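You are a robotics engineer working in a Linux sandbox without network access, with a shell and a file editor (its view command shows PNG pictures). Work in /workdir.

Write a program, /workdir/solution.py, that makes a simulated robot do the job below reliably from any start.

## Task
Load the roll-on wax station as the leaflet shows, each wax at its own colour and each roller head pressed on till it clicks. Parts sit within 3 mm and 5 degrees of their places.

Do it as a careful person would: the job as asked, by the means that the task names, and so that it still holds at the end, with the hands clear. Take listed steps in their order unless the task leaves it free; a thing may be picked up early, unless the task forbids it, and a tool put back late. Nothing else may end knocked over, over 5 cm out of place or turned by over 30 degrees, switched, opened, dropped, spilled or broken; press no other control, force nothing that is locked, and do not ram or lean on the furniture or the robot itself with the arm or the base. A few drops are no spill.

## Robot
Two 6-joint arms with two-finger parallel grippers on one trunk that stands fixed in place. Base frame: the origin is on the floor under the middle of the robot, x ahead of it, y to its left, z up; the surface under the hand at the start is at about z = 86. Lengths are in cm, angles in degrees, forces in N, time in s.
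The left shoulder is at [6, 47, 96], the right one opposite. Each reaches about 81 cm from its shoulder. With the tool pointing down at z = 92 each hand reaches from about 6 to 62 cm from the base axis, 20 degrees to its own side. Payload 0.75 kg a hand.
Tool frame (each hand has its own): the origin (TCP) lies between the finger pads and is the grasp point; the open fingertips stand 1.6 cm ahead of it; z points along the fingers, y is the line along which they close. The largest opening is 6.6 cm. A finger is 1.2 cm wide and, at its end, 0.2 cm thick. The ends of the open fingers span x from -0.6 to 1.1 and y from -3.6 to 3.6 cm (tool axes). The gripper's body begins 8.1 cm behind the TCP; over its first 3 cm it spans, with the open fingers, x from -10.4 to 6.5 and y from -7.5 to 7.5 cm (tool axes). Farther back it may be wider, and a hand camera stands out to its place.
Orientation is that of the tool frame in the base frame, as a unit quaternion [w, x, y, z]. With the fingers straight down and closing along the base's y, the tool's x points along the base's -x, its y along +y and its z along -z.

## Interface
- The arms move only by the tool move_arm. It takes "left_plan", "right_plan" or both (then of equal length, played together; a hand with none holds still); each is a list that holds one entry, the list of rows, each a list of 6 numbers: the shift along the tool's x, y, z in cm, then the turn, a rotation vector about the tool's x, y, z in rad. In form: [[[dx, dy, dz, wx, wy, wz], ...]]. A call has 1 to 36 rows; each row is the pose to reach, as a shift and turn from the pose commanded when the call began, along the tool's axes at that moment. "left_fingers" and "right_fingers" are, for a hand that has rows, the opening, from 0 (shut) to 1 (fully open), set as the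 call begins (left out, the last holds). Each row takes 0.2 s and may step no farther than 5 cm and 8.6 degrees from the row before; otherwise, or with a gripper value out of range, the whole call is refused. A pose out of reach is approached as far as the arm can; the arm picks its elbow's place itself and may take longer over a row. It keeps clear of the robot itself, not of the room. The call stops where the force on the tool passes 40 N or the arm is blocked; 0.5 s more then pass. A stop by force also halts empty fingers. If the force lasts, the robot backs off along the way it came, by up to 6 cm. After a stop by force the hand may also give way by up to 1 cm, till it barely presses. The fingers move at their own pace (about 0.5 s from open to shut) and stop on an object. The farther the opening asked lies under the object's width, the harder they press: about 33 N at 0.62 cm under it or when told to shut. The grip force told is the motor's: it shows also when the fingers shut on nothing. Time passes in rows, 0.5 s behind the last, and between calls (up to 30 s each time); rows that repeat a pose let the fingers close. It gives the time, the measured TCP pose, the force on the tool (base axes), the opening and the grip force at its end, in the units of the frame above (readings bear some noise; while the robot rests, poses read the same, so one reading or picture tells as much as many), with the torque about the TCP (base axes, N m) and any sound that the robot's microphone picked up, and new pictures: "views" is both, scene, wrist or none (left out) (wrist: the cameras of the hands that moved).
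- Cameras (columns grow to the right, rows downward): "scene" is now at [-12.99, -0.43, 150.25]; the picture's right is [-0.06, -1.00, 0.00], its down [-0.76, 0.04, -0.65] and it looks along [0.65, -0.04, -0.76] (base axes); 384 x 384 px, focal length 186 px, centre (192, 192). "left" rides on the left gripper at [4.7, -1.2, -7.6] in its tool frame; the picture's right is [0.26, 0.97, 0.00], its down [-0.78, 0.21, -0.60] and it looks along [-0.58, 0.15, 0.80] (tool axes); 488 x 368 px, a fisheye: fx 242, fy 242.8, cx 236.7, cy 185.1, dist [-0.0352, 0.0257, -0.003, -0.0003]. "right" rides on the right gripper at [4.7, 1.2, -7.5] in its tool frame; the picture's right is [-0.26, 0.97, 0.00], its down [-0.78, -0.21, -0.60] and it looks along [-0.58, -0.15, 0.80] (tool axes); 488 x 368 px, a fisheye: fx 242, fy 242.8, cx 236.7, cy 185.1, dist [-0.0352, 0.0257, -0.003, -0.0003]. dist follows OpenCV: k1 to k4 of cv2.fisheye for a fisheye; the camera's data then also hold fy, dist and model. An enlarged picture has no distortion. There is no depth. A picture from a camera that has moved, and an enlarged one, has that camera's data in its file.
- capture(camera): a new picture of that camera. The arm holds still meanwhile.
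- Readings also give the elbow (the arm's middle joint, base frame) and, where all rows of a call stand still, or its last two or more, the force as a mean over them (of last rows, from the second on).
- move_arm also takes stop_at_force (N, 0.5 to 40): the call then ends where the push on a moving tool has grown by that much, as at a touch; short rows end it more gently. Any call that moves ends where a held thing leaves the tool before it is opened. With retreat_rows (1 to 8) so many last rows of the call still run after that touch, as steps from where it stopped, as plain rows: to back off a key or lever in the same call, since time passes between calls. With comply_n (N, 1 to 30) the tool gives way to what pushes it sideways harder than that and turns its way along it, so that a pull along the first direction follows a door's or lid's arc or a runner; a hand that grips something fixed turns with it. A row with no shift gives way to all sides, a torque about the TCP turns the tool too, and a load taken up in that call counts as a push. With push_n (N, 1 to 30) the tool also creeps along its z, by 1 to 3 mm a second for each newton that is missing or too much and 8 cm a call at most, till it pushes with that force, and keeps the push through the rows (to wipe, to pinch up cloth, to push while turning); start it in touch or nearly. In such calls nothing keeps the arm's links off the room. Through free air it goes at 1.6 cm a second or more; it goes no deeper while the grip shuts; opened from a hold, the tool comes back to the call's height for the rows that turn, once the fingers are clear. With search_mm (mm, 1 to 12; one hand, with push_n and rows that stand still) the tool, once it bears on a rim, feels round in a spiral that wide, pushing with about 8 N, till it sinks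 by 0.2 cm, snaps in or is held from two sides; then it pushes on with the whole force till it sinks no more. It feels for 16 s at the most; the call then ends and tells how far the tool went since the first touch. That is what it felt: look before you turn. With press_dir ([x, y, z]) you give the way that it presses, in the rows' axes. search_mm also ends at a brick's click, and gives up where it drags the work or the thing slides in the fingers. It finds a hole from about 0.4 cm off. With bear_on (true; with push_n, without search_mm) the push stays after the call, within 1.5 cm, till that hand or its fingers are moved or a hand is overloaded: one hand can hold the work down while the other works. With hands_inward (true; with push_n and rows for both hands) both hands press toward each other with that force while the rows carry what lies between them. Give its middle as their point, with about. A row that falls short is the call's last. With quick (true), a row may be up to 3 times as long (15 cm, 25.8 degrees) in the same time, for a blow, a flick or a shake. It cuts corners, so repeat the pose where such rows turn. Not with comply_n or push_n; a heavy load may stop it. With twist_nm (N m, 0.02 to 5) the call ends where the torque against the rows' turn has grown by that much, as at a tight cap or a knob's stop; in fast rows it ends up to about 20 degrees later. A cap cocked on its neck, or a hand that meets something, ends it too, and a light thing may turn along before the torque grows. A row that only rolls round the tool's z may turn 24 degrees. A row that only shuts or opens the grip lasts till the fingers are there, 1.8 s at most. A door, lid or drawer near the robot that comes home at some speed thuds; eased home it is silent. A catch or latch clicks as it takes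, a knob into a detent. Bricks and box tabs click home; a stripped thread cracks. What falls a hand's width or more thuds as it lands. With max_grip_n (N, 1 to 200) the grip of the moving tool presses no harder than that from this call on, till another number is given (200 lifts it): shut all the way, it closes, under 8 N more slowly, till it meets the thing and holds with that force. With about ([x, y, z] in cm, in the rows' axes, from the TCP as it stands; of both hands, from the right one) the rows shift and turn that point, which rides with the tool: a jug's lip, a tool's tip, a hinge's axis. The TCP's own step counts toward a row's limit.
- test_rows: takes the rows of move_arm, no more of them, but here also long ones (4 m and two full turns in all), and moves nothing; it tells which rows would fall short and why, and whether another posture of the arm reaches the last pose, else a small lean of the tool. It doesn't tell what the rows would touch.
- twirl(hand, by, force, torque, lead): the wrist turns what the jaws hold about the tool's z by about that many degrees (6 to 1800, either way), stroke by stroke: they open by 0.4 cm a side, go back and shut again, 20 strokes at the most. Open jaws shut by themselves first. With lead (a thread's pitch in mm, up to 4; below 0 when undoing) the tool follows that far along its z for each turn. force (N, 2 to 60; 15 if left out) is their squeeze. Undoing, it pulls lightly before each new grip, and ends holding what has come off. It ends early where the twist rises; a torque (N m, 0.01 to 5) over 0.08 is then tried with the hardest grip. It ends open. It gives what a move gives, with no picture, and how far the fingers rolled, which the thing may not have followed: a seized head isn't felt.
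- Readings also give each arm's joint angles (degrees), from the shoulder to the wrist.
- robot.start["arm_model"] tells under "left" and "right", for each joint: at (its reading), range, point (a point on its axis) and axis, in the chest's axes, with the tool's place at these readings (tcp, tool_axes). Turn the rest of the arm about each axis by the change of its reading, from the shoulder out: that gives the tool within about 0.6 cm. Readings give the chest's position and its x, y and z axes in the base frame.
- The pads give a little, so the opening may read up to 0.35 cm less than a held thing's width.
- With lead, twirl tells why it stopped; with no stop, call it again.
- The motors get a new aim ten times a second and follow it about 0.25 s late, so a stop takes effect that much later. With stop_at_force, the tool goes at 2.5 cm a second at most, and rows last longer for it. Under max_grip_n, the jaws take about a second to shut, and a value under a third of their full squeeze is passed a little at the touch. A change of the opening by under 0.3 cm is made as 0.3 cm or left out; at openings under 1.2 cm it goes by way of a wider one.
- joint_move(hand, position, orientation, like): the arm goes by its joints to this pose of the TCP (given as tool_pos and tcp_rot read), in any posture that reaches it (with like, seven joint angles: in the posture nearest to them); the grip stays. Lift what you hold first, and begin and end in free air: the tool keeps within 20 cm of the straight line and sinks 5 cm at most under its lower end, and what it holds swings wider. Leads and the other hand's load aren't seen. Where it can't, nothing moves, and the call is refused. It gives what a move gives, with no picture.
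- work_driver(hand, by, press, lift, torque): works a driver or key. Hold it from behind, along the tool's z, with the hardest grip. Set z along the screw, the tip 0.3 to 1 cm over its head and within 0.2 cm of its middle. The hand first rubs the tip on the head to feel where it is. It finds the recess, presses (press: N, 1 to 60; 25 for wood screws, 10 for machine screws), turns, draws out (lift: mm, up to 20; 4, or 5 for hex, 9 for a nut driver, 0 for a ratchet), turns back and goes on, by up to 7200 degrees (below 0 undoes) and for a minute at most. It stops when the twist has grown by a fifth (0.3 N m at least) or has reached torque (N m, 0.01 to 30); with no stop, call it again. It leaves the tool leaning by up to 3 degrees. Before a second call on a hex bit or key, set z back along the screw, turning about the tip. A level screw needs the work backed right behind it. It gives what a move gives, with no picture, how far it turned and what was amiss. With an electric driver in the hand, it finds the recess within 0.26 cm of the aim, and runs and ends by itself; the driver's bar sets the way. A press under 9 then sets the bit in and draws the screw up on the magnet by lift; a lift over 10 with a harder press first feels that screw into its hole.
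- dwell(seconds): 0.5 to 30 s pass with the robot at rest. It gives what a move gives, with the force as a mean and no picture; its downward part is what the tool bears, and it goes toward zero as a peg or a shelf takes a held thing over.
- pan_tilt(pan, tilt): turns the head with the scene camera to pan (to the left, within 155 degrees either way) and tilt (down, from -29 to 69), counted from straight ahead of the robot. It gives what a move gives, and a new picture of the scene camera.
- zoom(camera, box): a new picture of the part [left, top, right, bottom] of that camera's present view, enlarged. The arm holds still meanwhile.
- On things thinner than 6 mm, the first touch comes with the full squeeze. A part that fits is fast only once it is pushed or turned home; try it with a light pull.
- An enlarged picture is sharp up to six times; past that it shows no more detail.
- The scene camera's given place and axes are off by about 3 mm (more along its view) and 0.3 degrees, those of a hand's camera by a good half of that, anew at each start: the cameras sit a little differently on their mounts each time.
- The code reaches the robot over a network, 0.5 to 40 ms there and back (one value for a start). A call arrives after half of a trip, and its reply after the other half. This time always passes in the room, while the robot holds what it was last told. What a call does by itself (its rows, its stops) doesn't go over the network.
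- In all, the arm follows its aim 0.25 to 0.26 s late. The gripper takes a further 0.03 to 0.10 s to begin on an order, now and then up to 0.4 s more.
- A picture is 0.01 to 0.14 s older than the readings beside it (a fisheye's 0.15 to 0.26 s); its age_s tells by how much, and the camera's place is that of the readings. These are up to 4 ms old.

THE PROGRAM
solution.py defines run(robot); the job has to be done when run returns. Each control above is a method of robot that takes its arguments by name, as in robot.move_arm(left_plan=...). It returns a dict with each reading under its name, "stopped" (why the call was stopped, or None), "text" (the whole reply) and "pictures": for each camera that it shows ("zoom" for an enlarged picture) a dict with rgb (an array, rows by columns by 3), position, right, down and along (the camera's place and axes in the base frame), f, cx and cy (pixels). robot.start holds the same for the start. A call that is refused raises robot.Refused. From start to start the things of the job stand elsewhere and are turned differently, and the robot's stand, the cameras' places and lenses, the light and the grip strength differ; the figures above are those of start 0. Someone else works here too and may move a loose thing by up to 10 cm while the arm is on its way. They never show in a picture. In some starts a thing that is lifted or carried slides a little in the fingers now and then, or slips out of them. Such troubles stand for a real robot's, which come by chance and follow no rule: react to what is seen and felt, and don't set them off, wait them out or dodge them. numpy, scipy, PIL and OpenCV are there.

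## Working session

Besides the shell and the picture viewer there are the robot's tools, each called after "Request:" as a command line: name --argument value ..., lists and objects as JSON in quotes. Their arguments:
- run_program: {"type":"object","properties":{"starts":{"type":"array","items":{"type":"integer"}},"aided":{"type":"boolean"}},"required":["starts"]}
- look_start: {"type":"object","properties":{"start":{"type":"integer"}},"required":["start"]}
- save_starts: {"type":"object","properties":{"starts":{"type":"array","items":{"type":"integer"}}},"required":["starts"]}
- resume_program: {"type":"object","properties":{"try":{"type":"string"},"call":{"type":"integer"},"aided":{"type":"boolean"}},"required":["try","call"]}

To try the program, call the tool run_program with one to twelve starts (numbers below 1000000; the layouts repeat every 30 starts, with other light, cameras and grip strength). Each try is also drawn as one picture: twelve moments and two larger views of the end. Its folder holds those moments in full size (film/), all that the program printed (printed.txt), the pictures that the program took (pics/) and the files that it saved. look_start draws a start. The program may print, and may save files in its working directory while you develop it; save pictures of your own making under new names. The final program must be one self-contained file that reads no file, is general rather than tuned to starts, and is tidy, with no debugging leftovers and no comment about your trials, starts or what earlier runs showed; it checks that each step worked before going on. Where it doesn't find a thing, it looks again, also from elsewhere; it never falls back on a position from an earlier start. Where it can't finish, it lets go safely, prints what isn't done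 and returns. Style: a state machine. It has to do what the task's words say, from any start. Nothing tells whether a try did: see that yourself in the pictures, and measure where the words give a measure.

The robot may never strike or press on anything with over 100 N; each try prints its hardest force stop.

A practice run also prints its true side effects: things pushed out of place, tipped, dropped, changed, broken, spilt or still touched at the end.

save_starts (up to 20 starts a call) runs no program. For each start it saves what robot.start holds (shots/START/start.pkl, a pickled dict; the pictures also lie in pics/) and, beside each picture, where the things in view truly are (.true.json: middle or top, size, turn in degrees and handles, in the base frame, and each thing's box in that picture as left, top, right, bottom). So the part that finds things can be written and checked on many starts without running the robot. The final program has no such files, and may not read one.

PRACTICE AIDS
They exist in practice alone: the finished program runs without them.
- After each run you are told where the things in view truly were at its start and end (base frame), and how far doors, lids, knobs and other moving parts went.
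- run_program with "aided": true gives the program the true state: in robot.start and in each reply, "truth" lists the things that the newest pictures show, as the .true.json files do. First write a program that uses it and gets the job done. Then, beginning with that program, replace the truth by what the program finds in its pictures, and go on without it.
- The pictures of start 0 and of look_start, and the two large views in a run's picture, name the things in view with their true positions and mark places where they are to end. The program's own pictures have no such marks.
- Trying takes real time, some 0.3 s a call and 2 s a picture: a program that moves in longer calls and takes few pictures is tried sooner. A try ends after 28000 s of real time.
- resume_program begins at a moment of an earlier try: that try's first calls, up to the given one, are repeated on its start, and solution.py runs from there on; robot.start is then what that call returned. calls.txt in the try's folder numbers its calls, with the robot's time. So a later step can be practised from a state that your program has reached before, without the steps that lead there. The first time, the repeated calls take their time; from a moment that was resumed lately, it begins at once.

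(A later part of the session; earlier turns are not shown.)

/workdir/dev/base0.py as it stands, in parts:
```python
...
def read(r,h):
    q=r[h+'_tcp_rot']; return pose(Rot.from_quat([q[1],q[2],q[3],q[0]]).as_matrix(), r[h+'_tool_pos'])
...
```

Request:
run_program --starts '[20,21,22,23,24,25,26,27,28,29]'

```text
start 20: the program ran to its end; ended at 1196 s after 854 calls; force stops 0; side effects: none; picture: runs/027_start20/film.png
truly, at the start (base frame, cm): wax heater dock middle [38.8, 26.6, 87.7], turned -98.0 degrees; cartridge heater middle [46.0, -1.8, 91.3], turned -95.0 degrees; honey wax refill middle [37.8, -20.8, 92.0], turned -95.0 degrees; dust cover middle [31.3, -30.1, 87.7], turned -95.0 degrees; cartridge heater middle [45.1, -11.6, 91.3], turned -95.0 degrees; rose wax refill middle [40.0, -2.2, 92.0], turned 110.0 degrees; dust cover middle [38.3, -28.7, 87.7], turned 55.0 degrees; cartridge heater middle [44.3, -21.3, 91.3], turned -95.0 degrees; azulene wax refill middle [38.7, -11.0, 92.0], turned -95.0 degrees; dust cover middle [43.7, -31.1, 87.7], turned -95.0 degrees; yellow roller head middle [33.2, -11.6, 87.5], turned -139.0 degrees; pink roller head middle [32.2, -18.6, 87.5], turned -161.0 degrees; blue roller head middle [33.1, -5.2, 87.5], turned -42.0 degrees; waxing parts tray middle [38.7, -16.0, 86.4], turned -95.0 degrees; practice pad middle [59.5, -16.0, 87.1], turned -90.0 degrees; practice pad middle [59.5, 5.0, 87.1], turned -90.0 degrees
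truly, at the end (base frame, cm): wax heater dock middle [38.8, 26.6, 87.7], turned -98.0 degrees; cartridge heater middle [38.5, 18.5, 92.3], turned -99.0 degrees; honey wax refill middle [41.0, 34.4, 94.6], turned 81.0 degrees; dust cover middle [39.8, 26.3, 101.1], turned -98.0 degrees; cartridge heater middle [39.8, 26.4, 92.3], turned -98.0 degrees; rose wax refill middle [39.8, 26.3, 94.6], turned 81.0 degrees; dust cover middle [38.6, 18.4, 101.1], turned 81.0 degrees; cartridge heater middle [41.0, 34.4, 92.3], turned 81.0 degrees; azulene wax refill middle [38.6, 18.4, 94.6], turned -99.0 degrees; dust cover middle [41.1, 34.5, 101.1], turned 80.0 degrees; yellow roller head middle [41.0, 34.4, 100.8], turned -100.0 degrees; pink roller head middle [39.8, 26.3, 100.8], turned 81.0 degrees; blue roller head middle [38.6, 18.4, 100.8], turned 80.0 degrees; wax station leaflet middle [40.2, 63.4, 99.3], turned -92.0 degrees; waxing parts tray middle [38.8, -15.9, 86.4], turned -95.0 degrees; facial sponge middle [57.0, -35.0, 87.2]
truly, parts that move: palettes drawer slides from 0 (shut) to 308 (open) mm: 0 at the start, 0 to 0 on the way, 0 at the end; bench scale tare button slides from 0 (shut) to 2 (open) mm: -0 at the start, -0 to -0 on the way, -0 at the end; sachets drawer slides from 0 (shut) to 308 (open) mm: 0 at the start, 0 to 0 on the way, 0 at the end; ampoules drawer slides from 0 (shut) to 308 (open) mm: 0 at the start, 0 to 0 on the way, 0 at the end
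The wax station is loaded.

start 21: the program ran to its end; ended at 957 s after 689 calls; force stops 0; side effects: none; picture: runs/027_start21/film.png
truly, at the start (base frame, cm): wax heater dock middle [36.6, 35.3, 87.7], turned -94.0 degrees; cartridge heater middle [37.8, 16.3, 91.3], turned -5.0 degrees; honey wax refill middle [32.4, -6.5, 92.0], turned -89.0 degrees; dust cover middle [26.3, -18.9, 87.7], turned -160.0 degrees; cartridge heater middle [38.8, 3.3, 91.3], turned -89.0 degrees; rose wax refill middle [32.2, 13.1, 92.0], turned -89.0 degrees; dust cover middle [33.0, -16.3, 87.7], turned -89.0 degrees; cartridge heater middle [38.9, -6.5, 91.3], turned -89.0 degrees; azulene wax refill middle [32.7, 0.7, 92.0], turned 27.0 degrees; dust cover middle [40.9, -15.9, 87.7], turned -97.0 degrees; yellow roller head middle [32.3, 6.4, 87.5], turned 153.0 degrees; pink roller head middle [26.6, -8.4, 87.5], turned 10.0 degrees; blue roller head middle [24.5, 12.3, 87.5], turned -111.0 degrees; waxing parts tray middle [32.8, -1.6, 86.4], turned -89.0 degrees; practice pad middle [54.5, 15.0, 87.1], turned -90.0 degrees; open clay mask tub middle [53.0, 37.0, 87.5], turned -90.0 degrees
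truly, at the end (base frame, cm): wax heater dock middle [36.6, 35.3, 87.7], turned -94.0 degrees; cartridge heater middle [37.2, 27.2, 92.3], turned -94.0 degrees; honey wax refill middle [38.0, 43.1, 94.6], turned 87.0 degrees; dust cover middle [38.0, 43.1, 101.1], turned 87.0 degrees; cartridge heater middle [37.6, 35.2, 92.3], turned -93.0 degrees; rose wax refill middle [37.5, 35.2, 94.6], turned -93.0 degrees; dust cover middle [37.5, 35.1, 101.1], turned -93.0 degrees; cartridge heater middle [38.1, 43.2, 92.3], turned 87.0 degrees; azulene wax refill middle [37.2, 27.1, 94.6], turned 86.0 degrees; dust cover middle [37.2, 27.2, 101.1], turned -93.0 degrees; yellow roller head middle [38.0, 43.1, 100.8], turned -94.0 degrees; pink roller head middle [37.5, 35.2, 100.8], turned 88.0 degrees; blue roller head middle [37.2, 27.1, 100.8], turned 87.0 degrees; open clay mask tub middle [53.0, 37.0, 87.5], turned -90.0 degrees; facial sponge middle [52.0, -25.0, 87.2]; facial sponge middle [55.0, -34.0, 87.2]
truly, parts that move: palettes drawer slides from 0 (shut) to 308 (open) mm: 0 at the start, 0 to 0 on the way, 0 at the end; bench scale tare button slides from 0 (shut) to 2 (open) mm: -0 at the start, -0 to -0 on the way, -0 at the end; sachets drawer slides from 0 (shut) to 308 (open) mm: 0 at the start, 0 to 0 on the way, 0 at the end; ampoules drawer slides from 0 (shut) to 308 (open) mm: 0 at the start, 0 to 0 on the way, 0 at the end
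The wax station is loaded.

start 22: the program ran to its end; ended at 1087 s after 774 calls; force stops 0; side effects: none; picture: runs/027_start22/film.png
truly, at the start (base frame, cm): wax heater dock middle [33.4, 20.6, 87.7], turned 94.0 degrees; cartridge heater middle [41.0, -2.5, 91.3], turned -93.0 degrees; honey wax refill middle [31.7, -23.8, 92.0], turned -17.0 degrees; dust cover middle [27.5, -33.7, 87.7], turned 44.0 degrees; cartridge heater middle [40.4, -12.3, 91.3], turned -93.0 degrees; rose wax refill middle [34.5, -2.2, 92.0], turned -93.0 degrees; dust cover middle [33.3, -31.5, 87.7], turned -93.0 degrees; cartridge heater middle [38.0, -21.9, 91.3], turned 92.0 degrees; azulene wax refill middle [33.9, -12.0, 92.0], turned -93.0 degrees; dust cover middle [39.3, -31.0, 87.7], turned 90.0 degrees; yellow roller head middle [27.8, -11.6, 87.8], turned -93.0 degrees; pink roller head middle [27.6, -18.8, 87.5], turned -10.0 degrees; blue roller head middle [28.7, -0.7, 87.5], turned -120.0 degrees; waxing parts tray middle [34.1, -16.9, 86.4], turned -93.0 degrees; facial sponge middle [52.0, -40.0, 87.2]; practice pad middle [54.5, 0.0, 87.1], turned -90.0 degrees
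truly, at the end (base frame, cm): wax heater dock middle [33.4, 20.6, 87.7], turned 94.0 degrees; cartridge heater middle [32.9, 12.5, 92.3], turned -86.0 degrees; honey wax refill middle [32.9, 12.5, 94.6], turned 93.0 degrees; dust cover middle [31.8, 28.6, 101.2], turned -86.0 degrees; cartridge heater middle [32.3, 20.5, 92.3], turned -86.0 degrees; rose wax refill middle [32.3, 20.5, 94.6], turned -86.0 degrees; dust cover middle [32.3, 20.5, 101.1], turned -85.0 degrees; cartridge heater middle [31.8, 28.6, 92.3], turned -86.0 degrees; azulene wax refill middle [31.8, 28.6, 94.6], turned 94.0 degrees; dust cover middle [32.9, 12.5, 101.1], turned 93.0 degrees; yellow roller head middle [32.9, 12.5, 100.8], turned -87.0 degrees; pink roller head middle [32.3, 20.5, 100.8], turned -86.0 degrees; blue roller head middle [31.8, 28.6, 100.8], turned -86.0 degrees; wax station leaflet middle [37.0, 56.9, 99.3], turned -87.0 degrees; waxing parts tray middle [34.1, -16.9, 86.4], turned -93.0 degrees; facial sponge middle [52.0, -40.0, 87.2]
truly, parts that move: palettes drawer slides from 0 (shut) to 308 (open) mm: 0 at the start, 0 to 0 on the way, 0 at the end; bench scale tare button slides from 0 (shut) to 2 (open) mm: -0 at the start, -0 to -0 on the way, -0 at the end; sachets drawer slides from 0 (shut) to 308 (open) mm: 0 at the start, 0 to 0 on the way, 0 at the end; ampoules drawer slides from 0 (shut) to 308 (open) mm: 0 at the start, 0 to 0 on the way, 0 at the end
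The wax station is loaded.

start 23: the program ran to its end; ended at 989 s after 723 calls; force stops 0; side effects: none; picture: runs/027_start23/film.png
truly, at the start (base frame, cm): wax heater dock middle [34.0, 34.6, 87.7], turned -81.0 degrees; cartridge heater middle [41.1, 8.8, 91.3], turned -90.0 degrees; honey wax refill middle [28.4, -7.6, 92.0], turned -15.0 degrees; dust cover middle [29.0, -20.7, 87.7], turned -90.0 degrees; cartridge heater middle [41.1, -1.0, 91.3], turned -90.0 degrees; rose wax refill middle [34.6, 10.6, 92.0], turned 159.0 degrees; dust cover middle [35.2, -20.6, 87.7], turned -90.0 degrees; cartridge heater middle [40.0, -7.9, 91.3], turned 11.0 degrees; azulene wax refill middle [41.0, -14.6, 92.0], turned 175.0 degrees; dust cover middle [41.4, -20.6, 87.7], turned -90.0 degrees; yellow roller head middle [28.5, -1.0, 87.8], turned -90.0 degrees; pink roller head middle [28.5, -13.6, 87.5], turned 130.0 degrees; blue roller head middle [27.3, 11.6, 87.5], turned 94.0 degrees; waxing parts tray middle [35.1, -5.9, 86.4], turned -90.0 degrees; practice pad middle [54.5, -6.0, 87.1], turned -90.0 degrees; facial sponge middle [52.0, -25.0, 87.2]
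truly, at the end (base frame, cm): wax heater dock middle [34.0, 34.6, 87.7], turned -81.0 degrees; cartridge heater middle [36.3, 26.9, 92.3], turned -81.0 degrees; honey wax refill middle [33.6, 42.7, 94.6], turned 99.0 degrees; dust cover middle [33.6, 42.7, 101.1], turned 99.0 degrees; cartridge heater middle [35.1, 34.8, 92.3], turned -81.0 degrees; rose wax refill middle [35.1, 34.7, 94.6], turned 100.0 degrees; dust cover middle [35.1, 34.7, 101.1], turned -80.0 degrees; cartridge heater middle [33.7, 42.7, 92.3], turned -81.0 degrees; azulene wax refill middle [36.3, 26.8, 94.6], turned -81.0 degrees; dust cover middle [36.3, 26.8, 101.1], turned -81.0 degrees; yellow roller head middle [33.6, 42.7, 100.8], turned 99.0 degrees; pink roller head middle [35.1, 34.7, 100.8], turned 100.0 degrees; blue roller head middle [36.3, 26.8, 100.8], turned 100.0 degrees; open clay mask tub middle [53.0, 37.0, 87.5], turned -90.0 degrees; facial sponge middle [52.0, -25.0, 87.2]; facial sponge middle [55.0, -34.0, 87.2]
truly, parts that move: palettes drawer slides from 0 (shut) to 308 (open) mm: 0 at the start, 0 to 0 on the way, 0 at the end; bench scale tare button slides from 0 (shut) to 2 (open) mm: -0 at the start, -0 to -0 on the way, -0 at the end; sachets drawer slides from 0 (shut) to 308 (open) mm: 0 at the start, 0 to 0 on the way, 0 at the end; ampoules drawer slides from 0 (shut) to 308 (open) mm: 0 at the start, 0 to 0 on the way, 0 at the end
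The wax station is loaded.

start 24: the program ran to its end; ended at 980 s after 727 calls; force stops 0; side effects: none; picture: runs/027_start24/film.png
truly, at the start (base frame, cm): wax heater dock middle [32.9, 25.8, 87.7], turned -68.0 degrees; cartridge heater middle [39.0, 3.0, 91.3], turned -87.0 degrees; honey wax refill middle [33.4, -16.8, 92.0], turned -87.0 degrees; dust cover middle [28.2, -26.9, 87.7], turned -87.0 degrees; cartridge heater middle [39.4, -6.8, 91.3], turned -87.0 degrees; rose wax refill middle [28.4, 5.2, 92.0], turned 120.0 degrees; dust cover middle [34.4, -26.6, 87.7], turned -87.0 degrees; cartridge heater middle [39.6, -15.1, 91.3], turned 114.0 degrees; azulene wax refill middle [31.8, -4.6, 92.0], turned 99.0 degrees; dust cover middle [40.5, -26.3, 87.7], turned -87.0 degrees; yellow roller head middle [26.9, -7.3, 87.8], turned -87.0 degrees; pink roller head middle [27.3, -17.1, 87.8], turned -87.0 degrees; blue roller head middle [26.2, -0.1, 87.5], turned -175.0 degrees; waxing parts tray middle [33.7, -11.9, 86.4], turned -87.0 degrees; practice pad middle [54.5, -16.0, 87.1], turned -90.0 degrees; facial sponge middle [52.0, -35.0, 87.2]
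truly, at the end (base frame, cm): wax heater dock middle [32.9, 25.8, 87.7], turned -68.0 degrees; cartridge heater middle [36.8, 18.8, 92.3], turned -68.0 degrees; honey wax refill middle [30.8, 33.5, 94.6], turned -68.0 degrees; dust cover middle [30.8, 33.6, 101.1], turned -68.0 degrees; cartridge heater middle [33.9, 26.2, 92.3], turned -68.0 degrees; rose wax refill middle [34.0, 26.1, 94.6], turned 112.0 degrees; dust cover middle [33.9, 26.1, 101.1], turned -67.0 degrees; cartridge heater middle [30.8, 33.6, 92.3], turned -68.0 degrees; azulene wax refill middle [36.7, 18.8, 94.6], turned 112.0 degrees; dust cover middle [36.7, 18.8, 101.1], turned -69.0 degrees; yellow roller head middle [30.8, 33.5, 100.8], turned -68.0 degrees; pink roller head middle [34.0, 26.1, 100.8], turned -68.0 degrees; blue roller head middle [36.7, 18.8, 100.8], turned 111.0 degrees; wax station leaflet middle [34.8, 63.3, 99.3], turned -84.0 degrees; facial sponge middle [52.0, -35.0, 87.2]; waxing parts tray middle [33.7, -11.9, 86.4], turned -87.0 degrees
truly, parts that move: palettes drawer slides from 0 (shut) to 308 (open) mm: 0 at the start, 0 to 0 on the way, 0 at the end; bench scale tare button slides from 0 (shut) to 2 (open) mm: -0 at the start, -0 to -0 on the way, -0 at the end; sachets drawer slides from 0 (shut) to 308 (open) mm: 0 at the start, 0 to 0 on the way, 0 at the end; lash cases drawer slides from 0 (shut) to 308 (open) mm: 0 at the start, 0 to 0 on the way, 0 at the end
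The wax station is loaded.

start 25: the program ran to its end; ended at 1190 s after 871 calls; force stops 0; side effects: none; picture: runs/027_start25/film.png
truly, at the start (base frame, cm): wax heater dock middle [39.8, 27.3, 87.7], turned -77.0 degrees; cartridge heater middle [45.0, 4.8, 91.3], turned -91.0 degrees; honey wax refill middle [38.0, -12.3, 92.0], turned 80.0 degrees; dust cover middle [32.3, -24.4, 87.7], turned -91.0 degrees; cartridge heater middle [44.8, -5.0, 91.3], turned -91.0 degrees; rose wax refill middle [38.9, 1.1, 92.0], turned -25.0 degrees; dust cover middle [37.8, -21.7, 87.7], turned -88.0 degrees; cartridge heater middle [44.7, -14.8, 91.3], turned -91.0 degrees; azulene wax refill middle [34.5, 7.9, 92.0], turned 161.0 degrees; dust cover middle [44.7, -24.6, 87.7], turned -91.0 degrees; yellow roller head middle [32.2, -4.8, 87.8], turned -91.0 degrees; pink roller head middle [32.1, -11.5, 87.5], turned 148.0 degrees; blue roller head middle [31.1, 1.9, 87.5], turned -121.0 degrees; waxing parts tray middle [38.7, -9.8, 86.4], turned -91.0 degrees; facial sponge middle [57.0, -30.0, 87.2]; practice pad middle [59.5, -11.0, 87.1], turned -90.0 degrees
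truly, at the end (base frame, cm): wax heater dock middle [39.8, 27.3, 87.7], turned -77.0 degrees; cartridge heater middle [42.6, 19.7, 92.3], turned -77.0 degrees; honey wax refill middle [38.9, 35.4, 94.6], turned -77.0 degrees; dust cover middle [40.7, 27.6, 101.1], turned -76.0 degrees; cartridge heater middle [40.8, 27.5, 92.3], turned 103.0 degrees; rose wax refill middle [40.7, 27.6, 94.6], turned -77.0 degrees; dust cover middle [42.6, 19.7, 101.1], turned -77.0 degrees; cartridge heater middle [38.9, 35.4, 92.3], turned -77.0 degrees; azulene wax refill middle [42.6, 19.8, 94.6], turned 103.0 degrees; dust cover middle [38.9, 35.4, 101.1], turned 104.0 degrees; yellow roller head middle [38.9, 35.4, 100.8], turned 104.0 degrees; pink roller head middle [40.7, 27.6, 100.8], turned 103.0 degrees; blue roller head middle [42.6, 19.8, 100.8], turned 103.0 degrees; wax station leaflet middle [42.5, 69.2, 99.3], turned -93.0 degrees; waxing parts tray middle [38.8, -9.8, 86.4], turned -91.0 degrees
truly, parts that move: palettes drawer slides from 0 (shut) to 308 (open) mm: 0 at the start, 0 to 0 on the way, 0 at the end; bench scale tare button slides from 0 (shut) to 2 (open) mm: -0 at the start, -0 to -0 on the way, -0 at the end; sachets drawer slides from 0 (shut) to 308 (open) mm: 0 at the start, 0 to 0 on the way, 0 at the end; lash cases drawer slides from 0 (shut) to 308 (open) mm: 0 at the start, 0 to 0 on the way, 0 at the end; ampoules drawer slides from 0 (shut) to 308 (open) mm: 0 at the start, 0 to 0 on the way, 0 at the end
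ENTER: the left arm stopped: stopped in row 8 (left hand): the held thing left the tool; the commanded pose is now the measured one
SET_DOWN: the right arm stopped: stopped in row 5 (right hand): the held thing left the tool; the commanded pose is now the measured one
The wax station is loaded.

start 26: the program ran to its end; ended at 1053 s after 796 calls; force stops 0; side effects: none; picture: runs/027_start26/film.png
truly, at the start (base frame, cm): wax heater dock middle [44.1, 36.9, 87.7], turned -85.0 degrees; cartridge heater middle [51.4, 13.1, 91.3], turned -91.0 degrees; honey wax refill middle [44.5, -6.4, 92.0], turned -91.0 degrees; dust cover middle [38.6, -16.1, 87.7], turned -91.0 degrees; cartridge heater middle [51.2, 3.3, 91.3], turned -91.0 degrees; rose wax refill middle [44.6, 15.2, 92.0], turned 12.0 degrees; dust cover middle [44.8, -16.2, 87.7], turned -91.0 degrees; cartridge heater middle [51.0, -6.5, 91.3], turned -91.0 degrees; azulene wax refill middle [38.5, -2.7, 92.0], turned 14.0 degrees; dust cover middle [51.0, -16.3, 87.7], turned -91.0 degrees; yellow roller head middle [38.6, 3.5, 87.8], turned -91.0 degrees; pink roller head middle [38.8, -8.7, 87.5], turned -142.0 degrees; blue roller head middle [42.0, 9.4, 87.5], turned 166.0 degrees; waxing parts tray middle [45.1, -1.5, 86.4], turned -91.0 degrees; practice pad middle [64.5, 15.0, 87.1], turned -90.0 degrees; wiping cloth middle [65.7, -51.7, 86.3], its own corners [[74.6, -61.1, 86.3], [75.1, -43.4, 86.5], [57.4, -42.7, 86.3], [56.9, -60.4, 86.4]], 100% lying open
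truly, at the end (base frame, cm): wax heater dock middle [44.1, 36.9, 87.7], turned -85.0 degrees; cartridge heater middle [45.8, 28.9, 92.3], turned -85.0 degrees; honey wax refill middle [44.3, 45.0, 94.6], turned 95.0 degrees; dust cover middle [45.8, 28.9, 101.1], turned -84.0 degrees; cartridge heater middle [45.1, 36.9, 92.3], turned -85.0 degrees; rose wax refill middle [45.1, 36.9, 94.6], turned -85.0 degrees; dust cover middle [45.1, 36.9, 101.1], turned -84.0 degrees; cartridge heater middle [44.4, 45.0, 92.3], turned 95.0 degrees; azulene wax refill middle [45.8, 28.9, 94.6], turned 95.0 degrees; dust cover middle [44.4, 44.9, 101.1], turned 95.0 degrees; yellow roller head middle [44.3, 45.0, 100.8], turned 95.0 degrees; pink roller head middle [45.1, 36.9, 100.8], turned 96.0 degrees; blue roller head middle [45.8, 28.9, 100.8], turned 96.0 degrees
truly, parts that move: palettes drawer slides from 0 (shut) to 308 (open) mm: 0 at the start, 0 to 0 on the way, 0 at the end; bench scale tare button slides from 0 (shut) to 2 (open) mm: -0 at the start, -0 to -0 on the way, -0 at the end; sachets drawer slides from 0 (shut) to 308 (open) mm: 0 at the start, 0 to 0 on the way, 0 at the end
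The wax station is loaded.

start 27: the program ran to its end; ended at 1074 s after 788 calls; force stops 0; side effects: none; picture: runs/027_start27/film.png
truly, at the start (base frame, cm): wax heater dock middle [40.2, 27.1, 87.7], turned -111.0 degrees; cartridge heater middle [40.1, 4.8, 91.3], turned 144.0 degrees; honey wax refill middle [37.0, -16.1, 92.0], turned -90.0 degrees; dust cover middle [31.4, -26.0, 87.7], turned -90.0 degrees; cartridge heater middle [42.2, -6.8, 91.3], turned -103.0 degrees; rose wax refill middle [31.7, -8.5, 92.0], turned 15.0 degrees; dust cover middle [36.2, -23.0, 87.7], turned -88.0 degrees; cartridge heater middle [43.5, -16.1, 91.3], turned -90.0 degrees; azulene wax refill middle [37.0, -6.3, 92.0], turned -90.0 degrees; dust cover middle [43.8, -25.9, 87.7], turned -90.0 degrees; yellow roller head middle [30.7, -0.6, 87.5], turned -35.0 degrees; pink roller head middle [30.9, -16.2, 87.8], turned -90.0 degrees; blue roller head middle [30.6, 6.8, 87.5], turned -158.0 degrees; waxing parts tray middle [37.5, -11.2, 86.4], turned -90.0 degrees; practice pad middle [59.5, 10.0, 87.1], turned -90.0 degrees; practice pad middle [59.5, -11.0, 87.1], turned -90.0 degrees
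truly, at the end (base frame, cm): wax heater dock middle [40.2, 27.1, 87.7], turned -111.0 degrees; cartridge heater middle [38.3, 19.2, 92.3], turned 69.0 degrees; honey wax refill middle [44.0, 34.2, 94.6], turned 69.0 degrees; dust cover middle [44.0, 34.2, 101.1], turned 69.0 degrees; cartridge heater middle [41.2, 26.7, 92.3], turned -111.0 degrees; rose wax refill middle [41.1, 26.6, 94.6], turned 70.0 degrees; dust cover middle [38.2, 19.2, 101.1], turned -109.0 degrees; cartridge heater middle [44.0, 34.2, 92.3], turned 70.0 degrees; azulene wax refill middle [38.3, 19.2, 94.6], turned -110.0 degrees; dust cover middle [41.1, 26.6, 101.1], turned -110.0 degrees; yellow roller head middle [44.0, 34.2, 100.8], turned -111.0 degrees; pink roller head middle [41.1, 26.6, 100.8], turned -110.0 degrees; blue roller head middle [38.3, 19.2, 100.8], turned 70.0 degrees; wax station leaflet middle [39.1, 70.8, 99.3], turned -89.0 degrees; waxing parts tray middle [37.5, -11.2, 86.4], turned -90.0 degrees
truly, parts that move: palettes drawer slides from 0 (shut) to 308 (open) mm: 0 at the start, 0 to 0 on the way, 0 at the end; bench scale tare button slides from 0 (shut) to 2 (open) mm: -0 at the start, -0 to -0 on the way, -0 at the end; sachets drawer slides from 0 (shut) to 308 (open) mm: 0 at the start, 0 to 0 on the way, 0 at the end; lash cases drawer slides from 0 (shut) to 308 (open) mm: 0 at the start, 0 to 0 on the way, 0 at the end; ampoules drawer slides from 0 (shut) to 308 (open) mm: 0 at the start, 0 to 0 on the way, 0 at the end
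The wax station is loaded.

start 28: the program ran to its end; ended at 1132 s after 818 calls; force stops 0; side effects: none; picture: runs/027_start28/film.png
truly, at the start (base frame, cm): wax heater dock middle [38.8, 22.0, 87.7], turned -86.0 degrees; cartridge heater middle [45.1, -7.5, 91.3], turned -26.0 degrees; honey wax refill middle [44.1, -14.6, 92.0], turned 3.0 degrees; dust cover middle [33.3, -31.7, 87.7], turned -90.0 degrees; cartridge heater middle [32.7, -1.0, 91.3], turned 123.0 degrees; rose wax refill middle [39.0, -2.3, 92.0], turned -90.0 degrees; dust cover middle [39.3, -34.8, 87.7], turned -169.0 degrees; cartridge heater middle [45.5, -21.9, 91.3], turned -90.0 degrees; azulene wax refill middle [33.9, -25.1, 92.0], turned -31.0 degrees; dust cover middle [45.7, -31.7, 87.7], turned -90.0 degrees; yellow roller head middle [32.9, -12.1, 87.8], turned -90.0 degrees; pink roller head middle [32.3, -19.0, 87.5], turned -79.0 degrees; blue roller head middle [37.9, -9.6, 87.5], turned -99.0 degrees; waxing parts tray middle [39.5, -17.0, 86.4], turned -90.0 degrees; practice pad middle [59.5, 0.0, 87.1], turned -90.0 degrees; open clay mask tub middle [58.0, 22.0, 87.5], turned -90.0 degrees
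truly, at the end (base frame, cm): wax heater dock middle [38.8, 22.0, 87.7], turned -86.0 degrees; cartridge heater middle [39.8, 22.0, 92.3], turned 94.0 degrees; honey wax refill middle [39.3, 30.2, 94.6], turned -87.0 degrees; dust cover middle [40.4, 14.0, 101.1], turned -86.0 degrees; cartridge heater middle [40.4, 14.1, 92.3], turned 94.0 degrees; rose wax refill middle [39.8, 22.0, 94.6], turned -86.0 degrees; dust cover middle [39.2, 30.1, 101.1], turned 94.0 degrees; cartridge heater middle [39.3, 30.1, 92.3], turned 93.0 degrees; azulene wax refill middle [40.4, 14.0, 94.6], turned 94.0 degrees; dust cover middle [39.8, 22.0, 101.2], turned 94.0 degrees; yellow roller head middle [39.2, 30.2, 100.8], turned 93.0 degrees; pink roller head middle [39.8, 22.0, 100.8], turned 93.0 degrees; blue roller head middle [40.4, 14.0, 100.8], turned 93.0 degrees; wax station leaflet middle [39.9, 61.1, 99.3], turned -95.0 degrees; waxing parts tray middle [39.5, -17.0, 86.4], turned -90.0 degrees; facial sponge middle [57.0, -40.0, 87.2]
truly, parts that move: palettes drawer slides from 0 (shut) to 308 (open) mm: 0 at the start, 0 to 0 on the way, 0 at the end; bench scale tare button slides from 0 (shut) to 2 (open) mm: -0 at the start, -0 to -0 on the way, -0 at the end; sachets drawer slides from 0 (shut) to 308 (open) mm: 0 at the start, 0 to 0 on the way, 0 at the end; ampoules drawer slides from 0 (shut) to 308 (open) mm: 0 at the start, 0 to 0 on the way, 0 at the end
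The wax station is loaded.

start 29: the program ran to its end; ended at 1335 s after 918 calls; force stops 0; side effects: none; picture: runs/027_start29/film.png
truly, at the start (base frame, cm): wax heater dock middle [40.8, 20.9, 87.7], turned -86.0 degrees; cartridge heater middle [43.9, -1.7, 91.3], turned 108.0 degrees; honey wax refill middle [39.4, -20.8, 92.0], turned -88.0 degrees; dust cover middle [33.2, -27.4, 87.7], turned 176.0 degrees; cartridge heater middle [45.6, -10.8, 91.3], turned -88.0 degrees; rose wax refill middle [38.7, -1.2, 92.0], turned -88.0 degrees; dust cover middle [40.2, -30.5, 87.7], turned -88.0 degrees; cartridge heater middle [46.1, -21.5, 91.3], turned 28.0 degrees; azulene wax refill middle [39.1, -11.0, 92.0], turned -88.0 degrees; dust cover middle [46.4, -30.3, 87.7], turned -88.0 degrees; yellow roller head middle [33.3, -9.8, 87.5], turned -130.0 degrees; pink roller head middle [33.3, -21.0, 87.8], turned -88.0 degrees; blue roller head middle [31.3, -3.5, 87.5], turned 91.0 degrees; waxing parts tray middle [39.7, -15.9, 86.4], turned -88.0 degrees; practice pad middle [59.5, -21.0, 87.1], turned -90.0 degrees; facial sponge middle [57.0, -40.0, 87.2]
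truly, at the end (base frame, cm): wax heater dock middle [40.8, 20.9, 87.7], turned -86.0 degrees; cartridge heater middle [42.4, 12.9, 92.3], turned 94.0 degrees; honey wax refill middle [41.2, 29.0, 94.6], turned 93.0 degrees; dust cover middle [42.4, 12.9, 101.1], turned -85.0 degrees; cartridge heater middle [41.7, 20.9, 92.3], turned -86.0 degrees; rose wax refill middle [41.7, 21.0, 94.6], turned -86.0 degrees; dust cover middle [41.2, 29.0, 101.2], turned 94.0 degrees; cartridge heater middle [41.2, 29.0, 92.3], turned -86.0 degrees; azulene wax refill middle [42.4, 12.9, 94.6], turned -86.0 degrees; dust cover middle [41.7, 20.9, 101.1], turned -87.0 degrees; yellow roller head middle [41.1, 29.0, 100.8], turned -86.0 degrees; pink roller head middle [41.7, 21.0, 100.8], turned -87.0 degrees; blue roller head middle [42.4, 12.9, 100.8], turned 94.0 degrees; wax station leaflet middle [41.6, 57.7, 99.3], turned -96.0 degrees; waxing parts tray middle [39.6, -15.9, 86.4], turned -88.0 degrees; facial sponge middle [57.0, -40.0, 87.2]
truly, parts that move: palettes drawer slides from 0 (shut) to 308 (open) mm: 0 at the start, 0 to 0 on the way, 0 at the end; bench scale tare button slides from 0 (shut) to 2 (open) mm: -0 at the start, -0 to -0 on the way, -0 at the end; sachets drawer slides from 0 (shut) to 308 (open) mm: 0 at the start, 0 to 0 on the way, 0 at the end
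SET_DOWN: the right arm stopped: stopped in row 6 (right hand): the held thing left the tool; the commanded pose is now the measured one
PICK: something has been moved
The wax station is loaded.
```

```bash
cd /workdir; ls runs/027_start25 runs/027_start25/film | head -30; md5sum solution.py; python3 - <<'E'
import numpy as np
# dock x,y,yaw ; per colour: heater, refill, head, cover (x,y), from the true end positions
D={20:((38.8,26.6,-98),[(41.0,34.4),(41.0,34.4),(41.0,34.4),(41.1,34.5)],[(39.8,26.4),(39.8,26.3),(39.8,26.3),(39.8,26.3)],[(38.5,18.5),(38.6,18.4),(38.6,18.4),(38.6,18.4)]),
21:((36.6,35.3,-94),[(38.1,43.2),(38.0,43.1),(38.0,43.1),(38.0,43.1)],[(37.6,35.2),(37.5,35.2),(37.5,35.2),(37.5,35.1)],[(37.2,27.2),(37.2,27.1),(37.2,27.1),(37.2,27.2)]),
22:((33.4,20.6,94),[(32.9,12.5)]*4,[(32.3,20.5)]*4,[(31.8,28.6)]*4),
23:((34.0,34.6,-81),[(33.7,42.7),(33.6,42.7),(33.6,42.7),(33.6,42.7)],[(35.1,34.8),(35.1,34.7),(35.1,34.7),(35.1,34.7)],[(36.3,26.9),(36.3,26.8),(36.3,26.8),(36.3,26.8)]),
24:((32.9,25.8,-68),[(30.8,33.6),(30.8,33.5),(30.8,33.5),(30.8,33.6)],[(33.9,26.2),(34.0,26.1),(34.0,26.1),(33.9,26.1)],[(36.8,18.8),(36.7,18.8),(36.7,18.8),(36.7,18.8)]),
25:((39.8,27.3,-77),[(38.9,35.4)]*4,[(40.8,27.5),(40.7,27.6),(40.7,27.6),(40.7,27.6)],[(42.6,19.7),(42.6,19.8),(42.6,19.8),(42.6,19.7)]),
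26:((44.1,36.9,-85),[(44.4,45.0),(44.3,45.0),(44.3,45.0),(44.4,44.9)],[(45.1,36.9)]*4,[(45.8,28.9)]*4),
27:((40.2,27.1,-111),[(44.0,34.2)]*4,[(41.2,26.7),(41.1,26.6),(41.1,26.6),(41.1,26.6)],[(38.3,19.2),(38.3,19.2),(38.3,19.2),(38.2,19.2)]),
28:((38.8,22.0,-86),[(39.3,30.1),(39.3,30.2),(39.2,30.2),(39.2,30.1)],[(39.8,22.0)]*4,[(40.4,14.1),(40.4,14.0),(40.4,14.0),(40.4,14.0)]),
29:((40.8,20.9,-86),[(41.2,29.0),(41.2,29.0),(41.1,29.0),(41.2,29.0)],[(41.7,20.9),(41.7,21.0),(41.7,21.0),(41.7,20.9)],[(42.4,12.9)]*4)}
for n,((x,y,a),*bays) in D.items():
    c,s=np.cos(np.radians(a)),np.sin(np.radians(a)); R=np.array([[c,-s],[s,c]])
    off=[np.linalg.norm(np.array(b)-((x,y)+R@((k-1)*8,1)),axis=1) for k,b in enumerate(bays)]
    print(n,'worst off nominal place %.2f cm'%np.max(off))
E
```

```text
runs/027_start25:
calls.txt
film
film.png
pics
printed.txt
solution.py

runs/027_start25/film:
00_0s.png
01_30s.png
02_115s.png
03_152s.png
04_227s.png
05_290s.png
06_403s.png
07_506s.png
08_694s.png
09_855s.png
10_1115s.png
11_1190s.png
d1860284fdc9a46c2a34e9b8231ca19b  solution.py
20 worst off nominal place 0.23 cm
21 worst off nominal place 0.22 cm
22 worst off nominal place 0.11 cm
23 worst off nominal place 0.14 cm
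24 worst off nominal place 0.19 cm
25 worst off nominal place 0.11 cm
26 worst off nominal place 0.12 cm
27 worst off nominal place 0.15 cm
28 worst off nominal place 0.16 cm
29 worst off nominal place 0.15 cm
```

View /workdir/runs/027_start25/film.png

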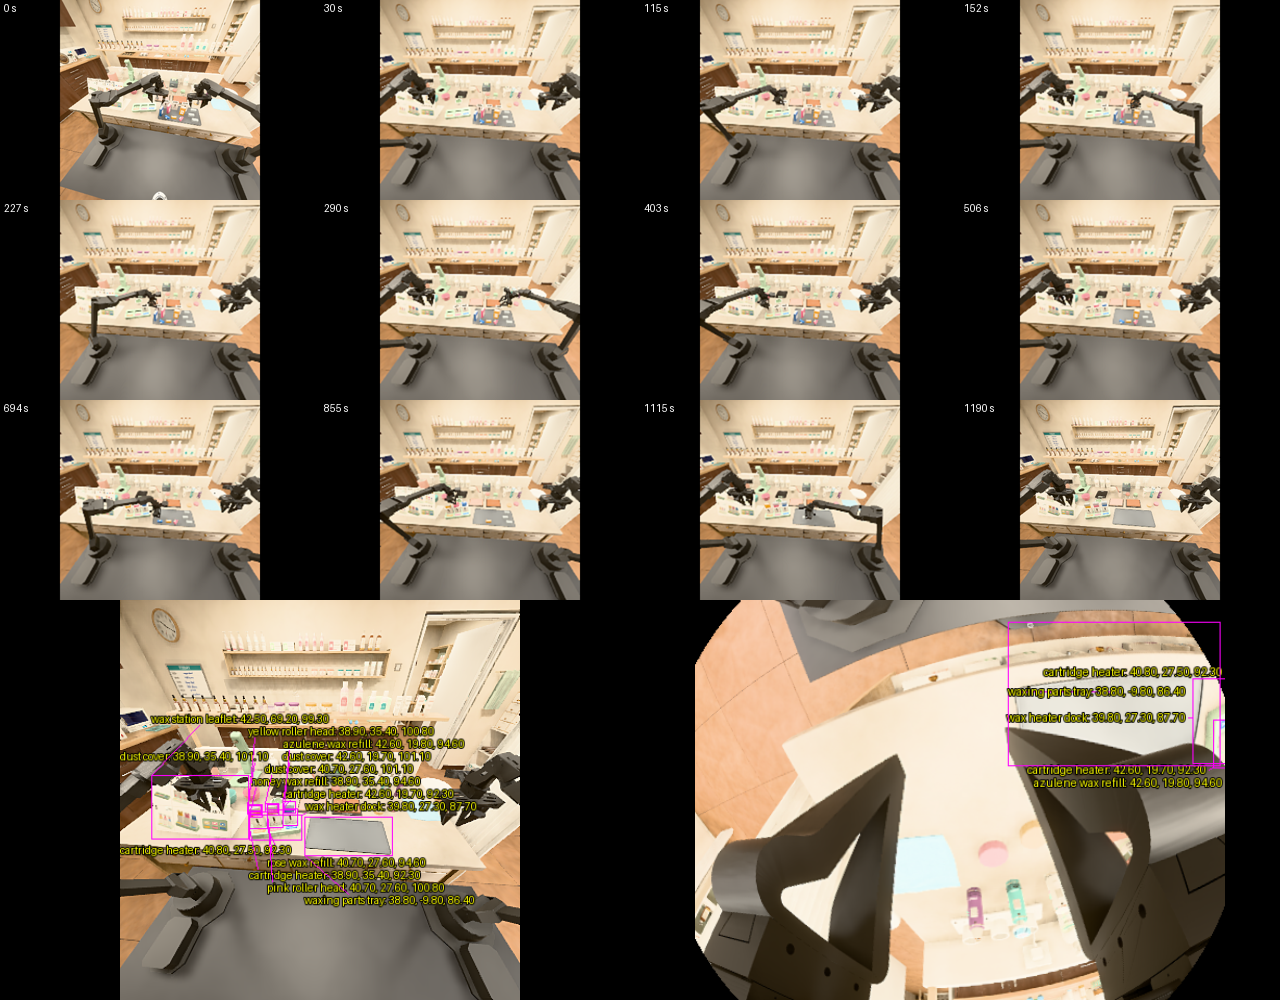

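```bash
cd /workdir && md5sum solution.py && wc -l solution.py && python3 -c "import ast;ast.parse(open('solution.py').read());print('parses')" && grep -nE "truth|open\(|imwrite|pickle|np\.save" solution.py | head; ls runs | tail -12; for d in runs/027_start25 runs/027_start29; do echo "== $d"; cat $d/printed.txt; done
```

```text
d1860284fdc9a46c2a34e9b8231ca19b  solution.py
1873 solution.py
parses
026_start168
026_start169
027_start20
027_start21
027_start22
027_start23
027_start24
027_start25
027_start26
027_start27
027_start28
027_start29
== runs/027_start25
ENTER: the left arm stopped: stopped in row 8 (left hand): the held thing left the tool; the commanded pose is now the measured one
SET_DOWN: the right arm stopped: stopped in row 5 (right hand): the held thing left the tool; the commanded pose is now the measured one
The wax station is loaded.
== runs/027_start29
SET_DOWN: the right arm stopped: stopped in row 6 (right hand): the held thing left the tool; the commanded pose is now the measured one
PICK: something has been moved
The wax station is loaded.
```

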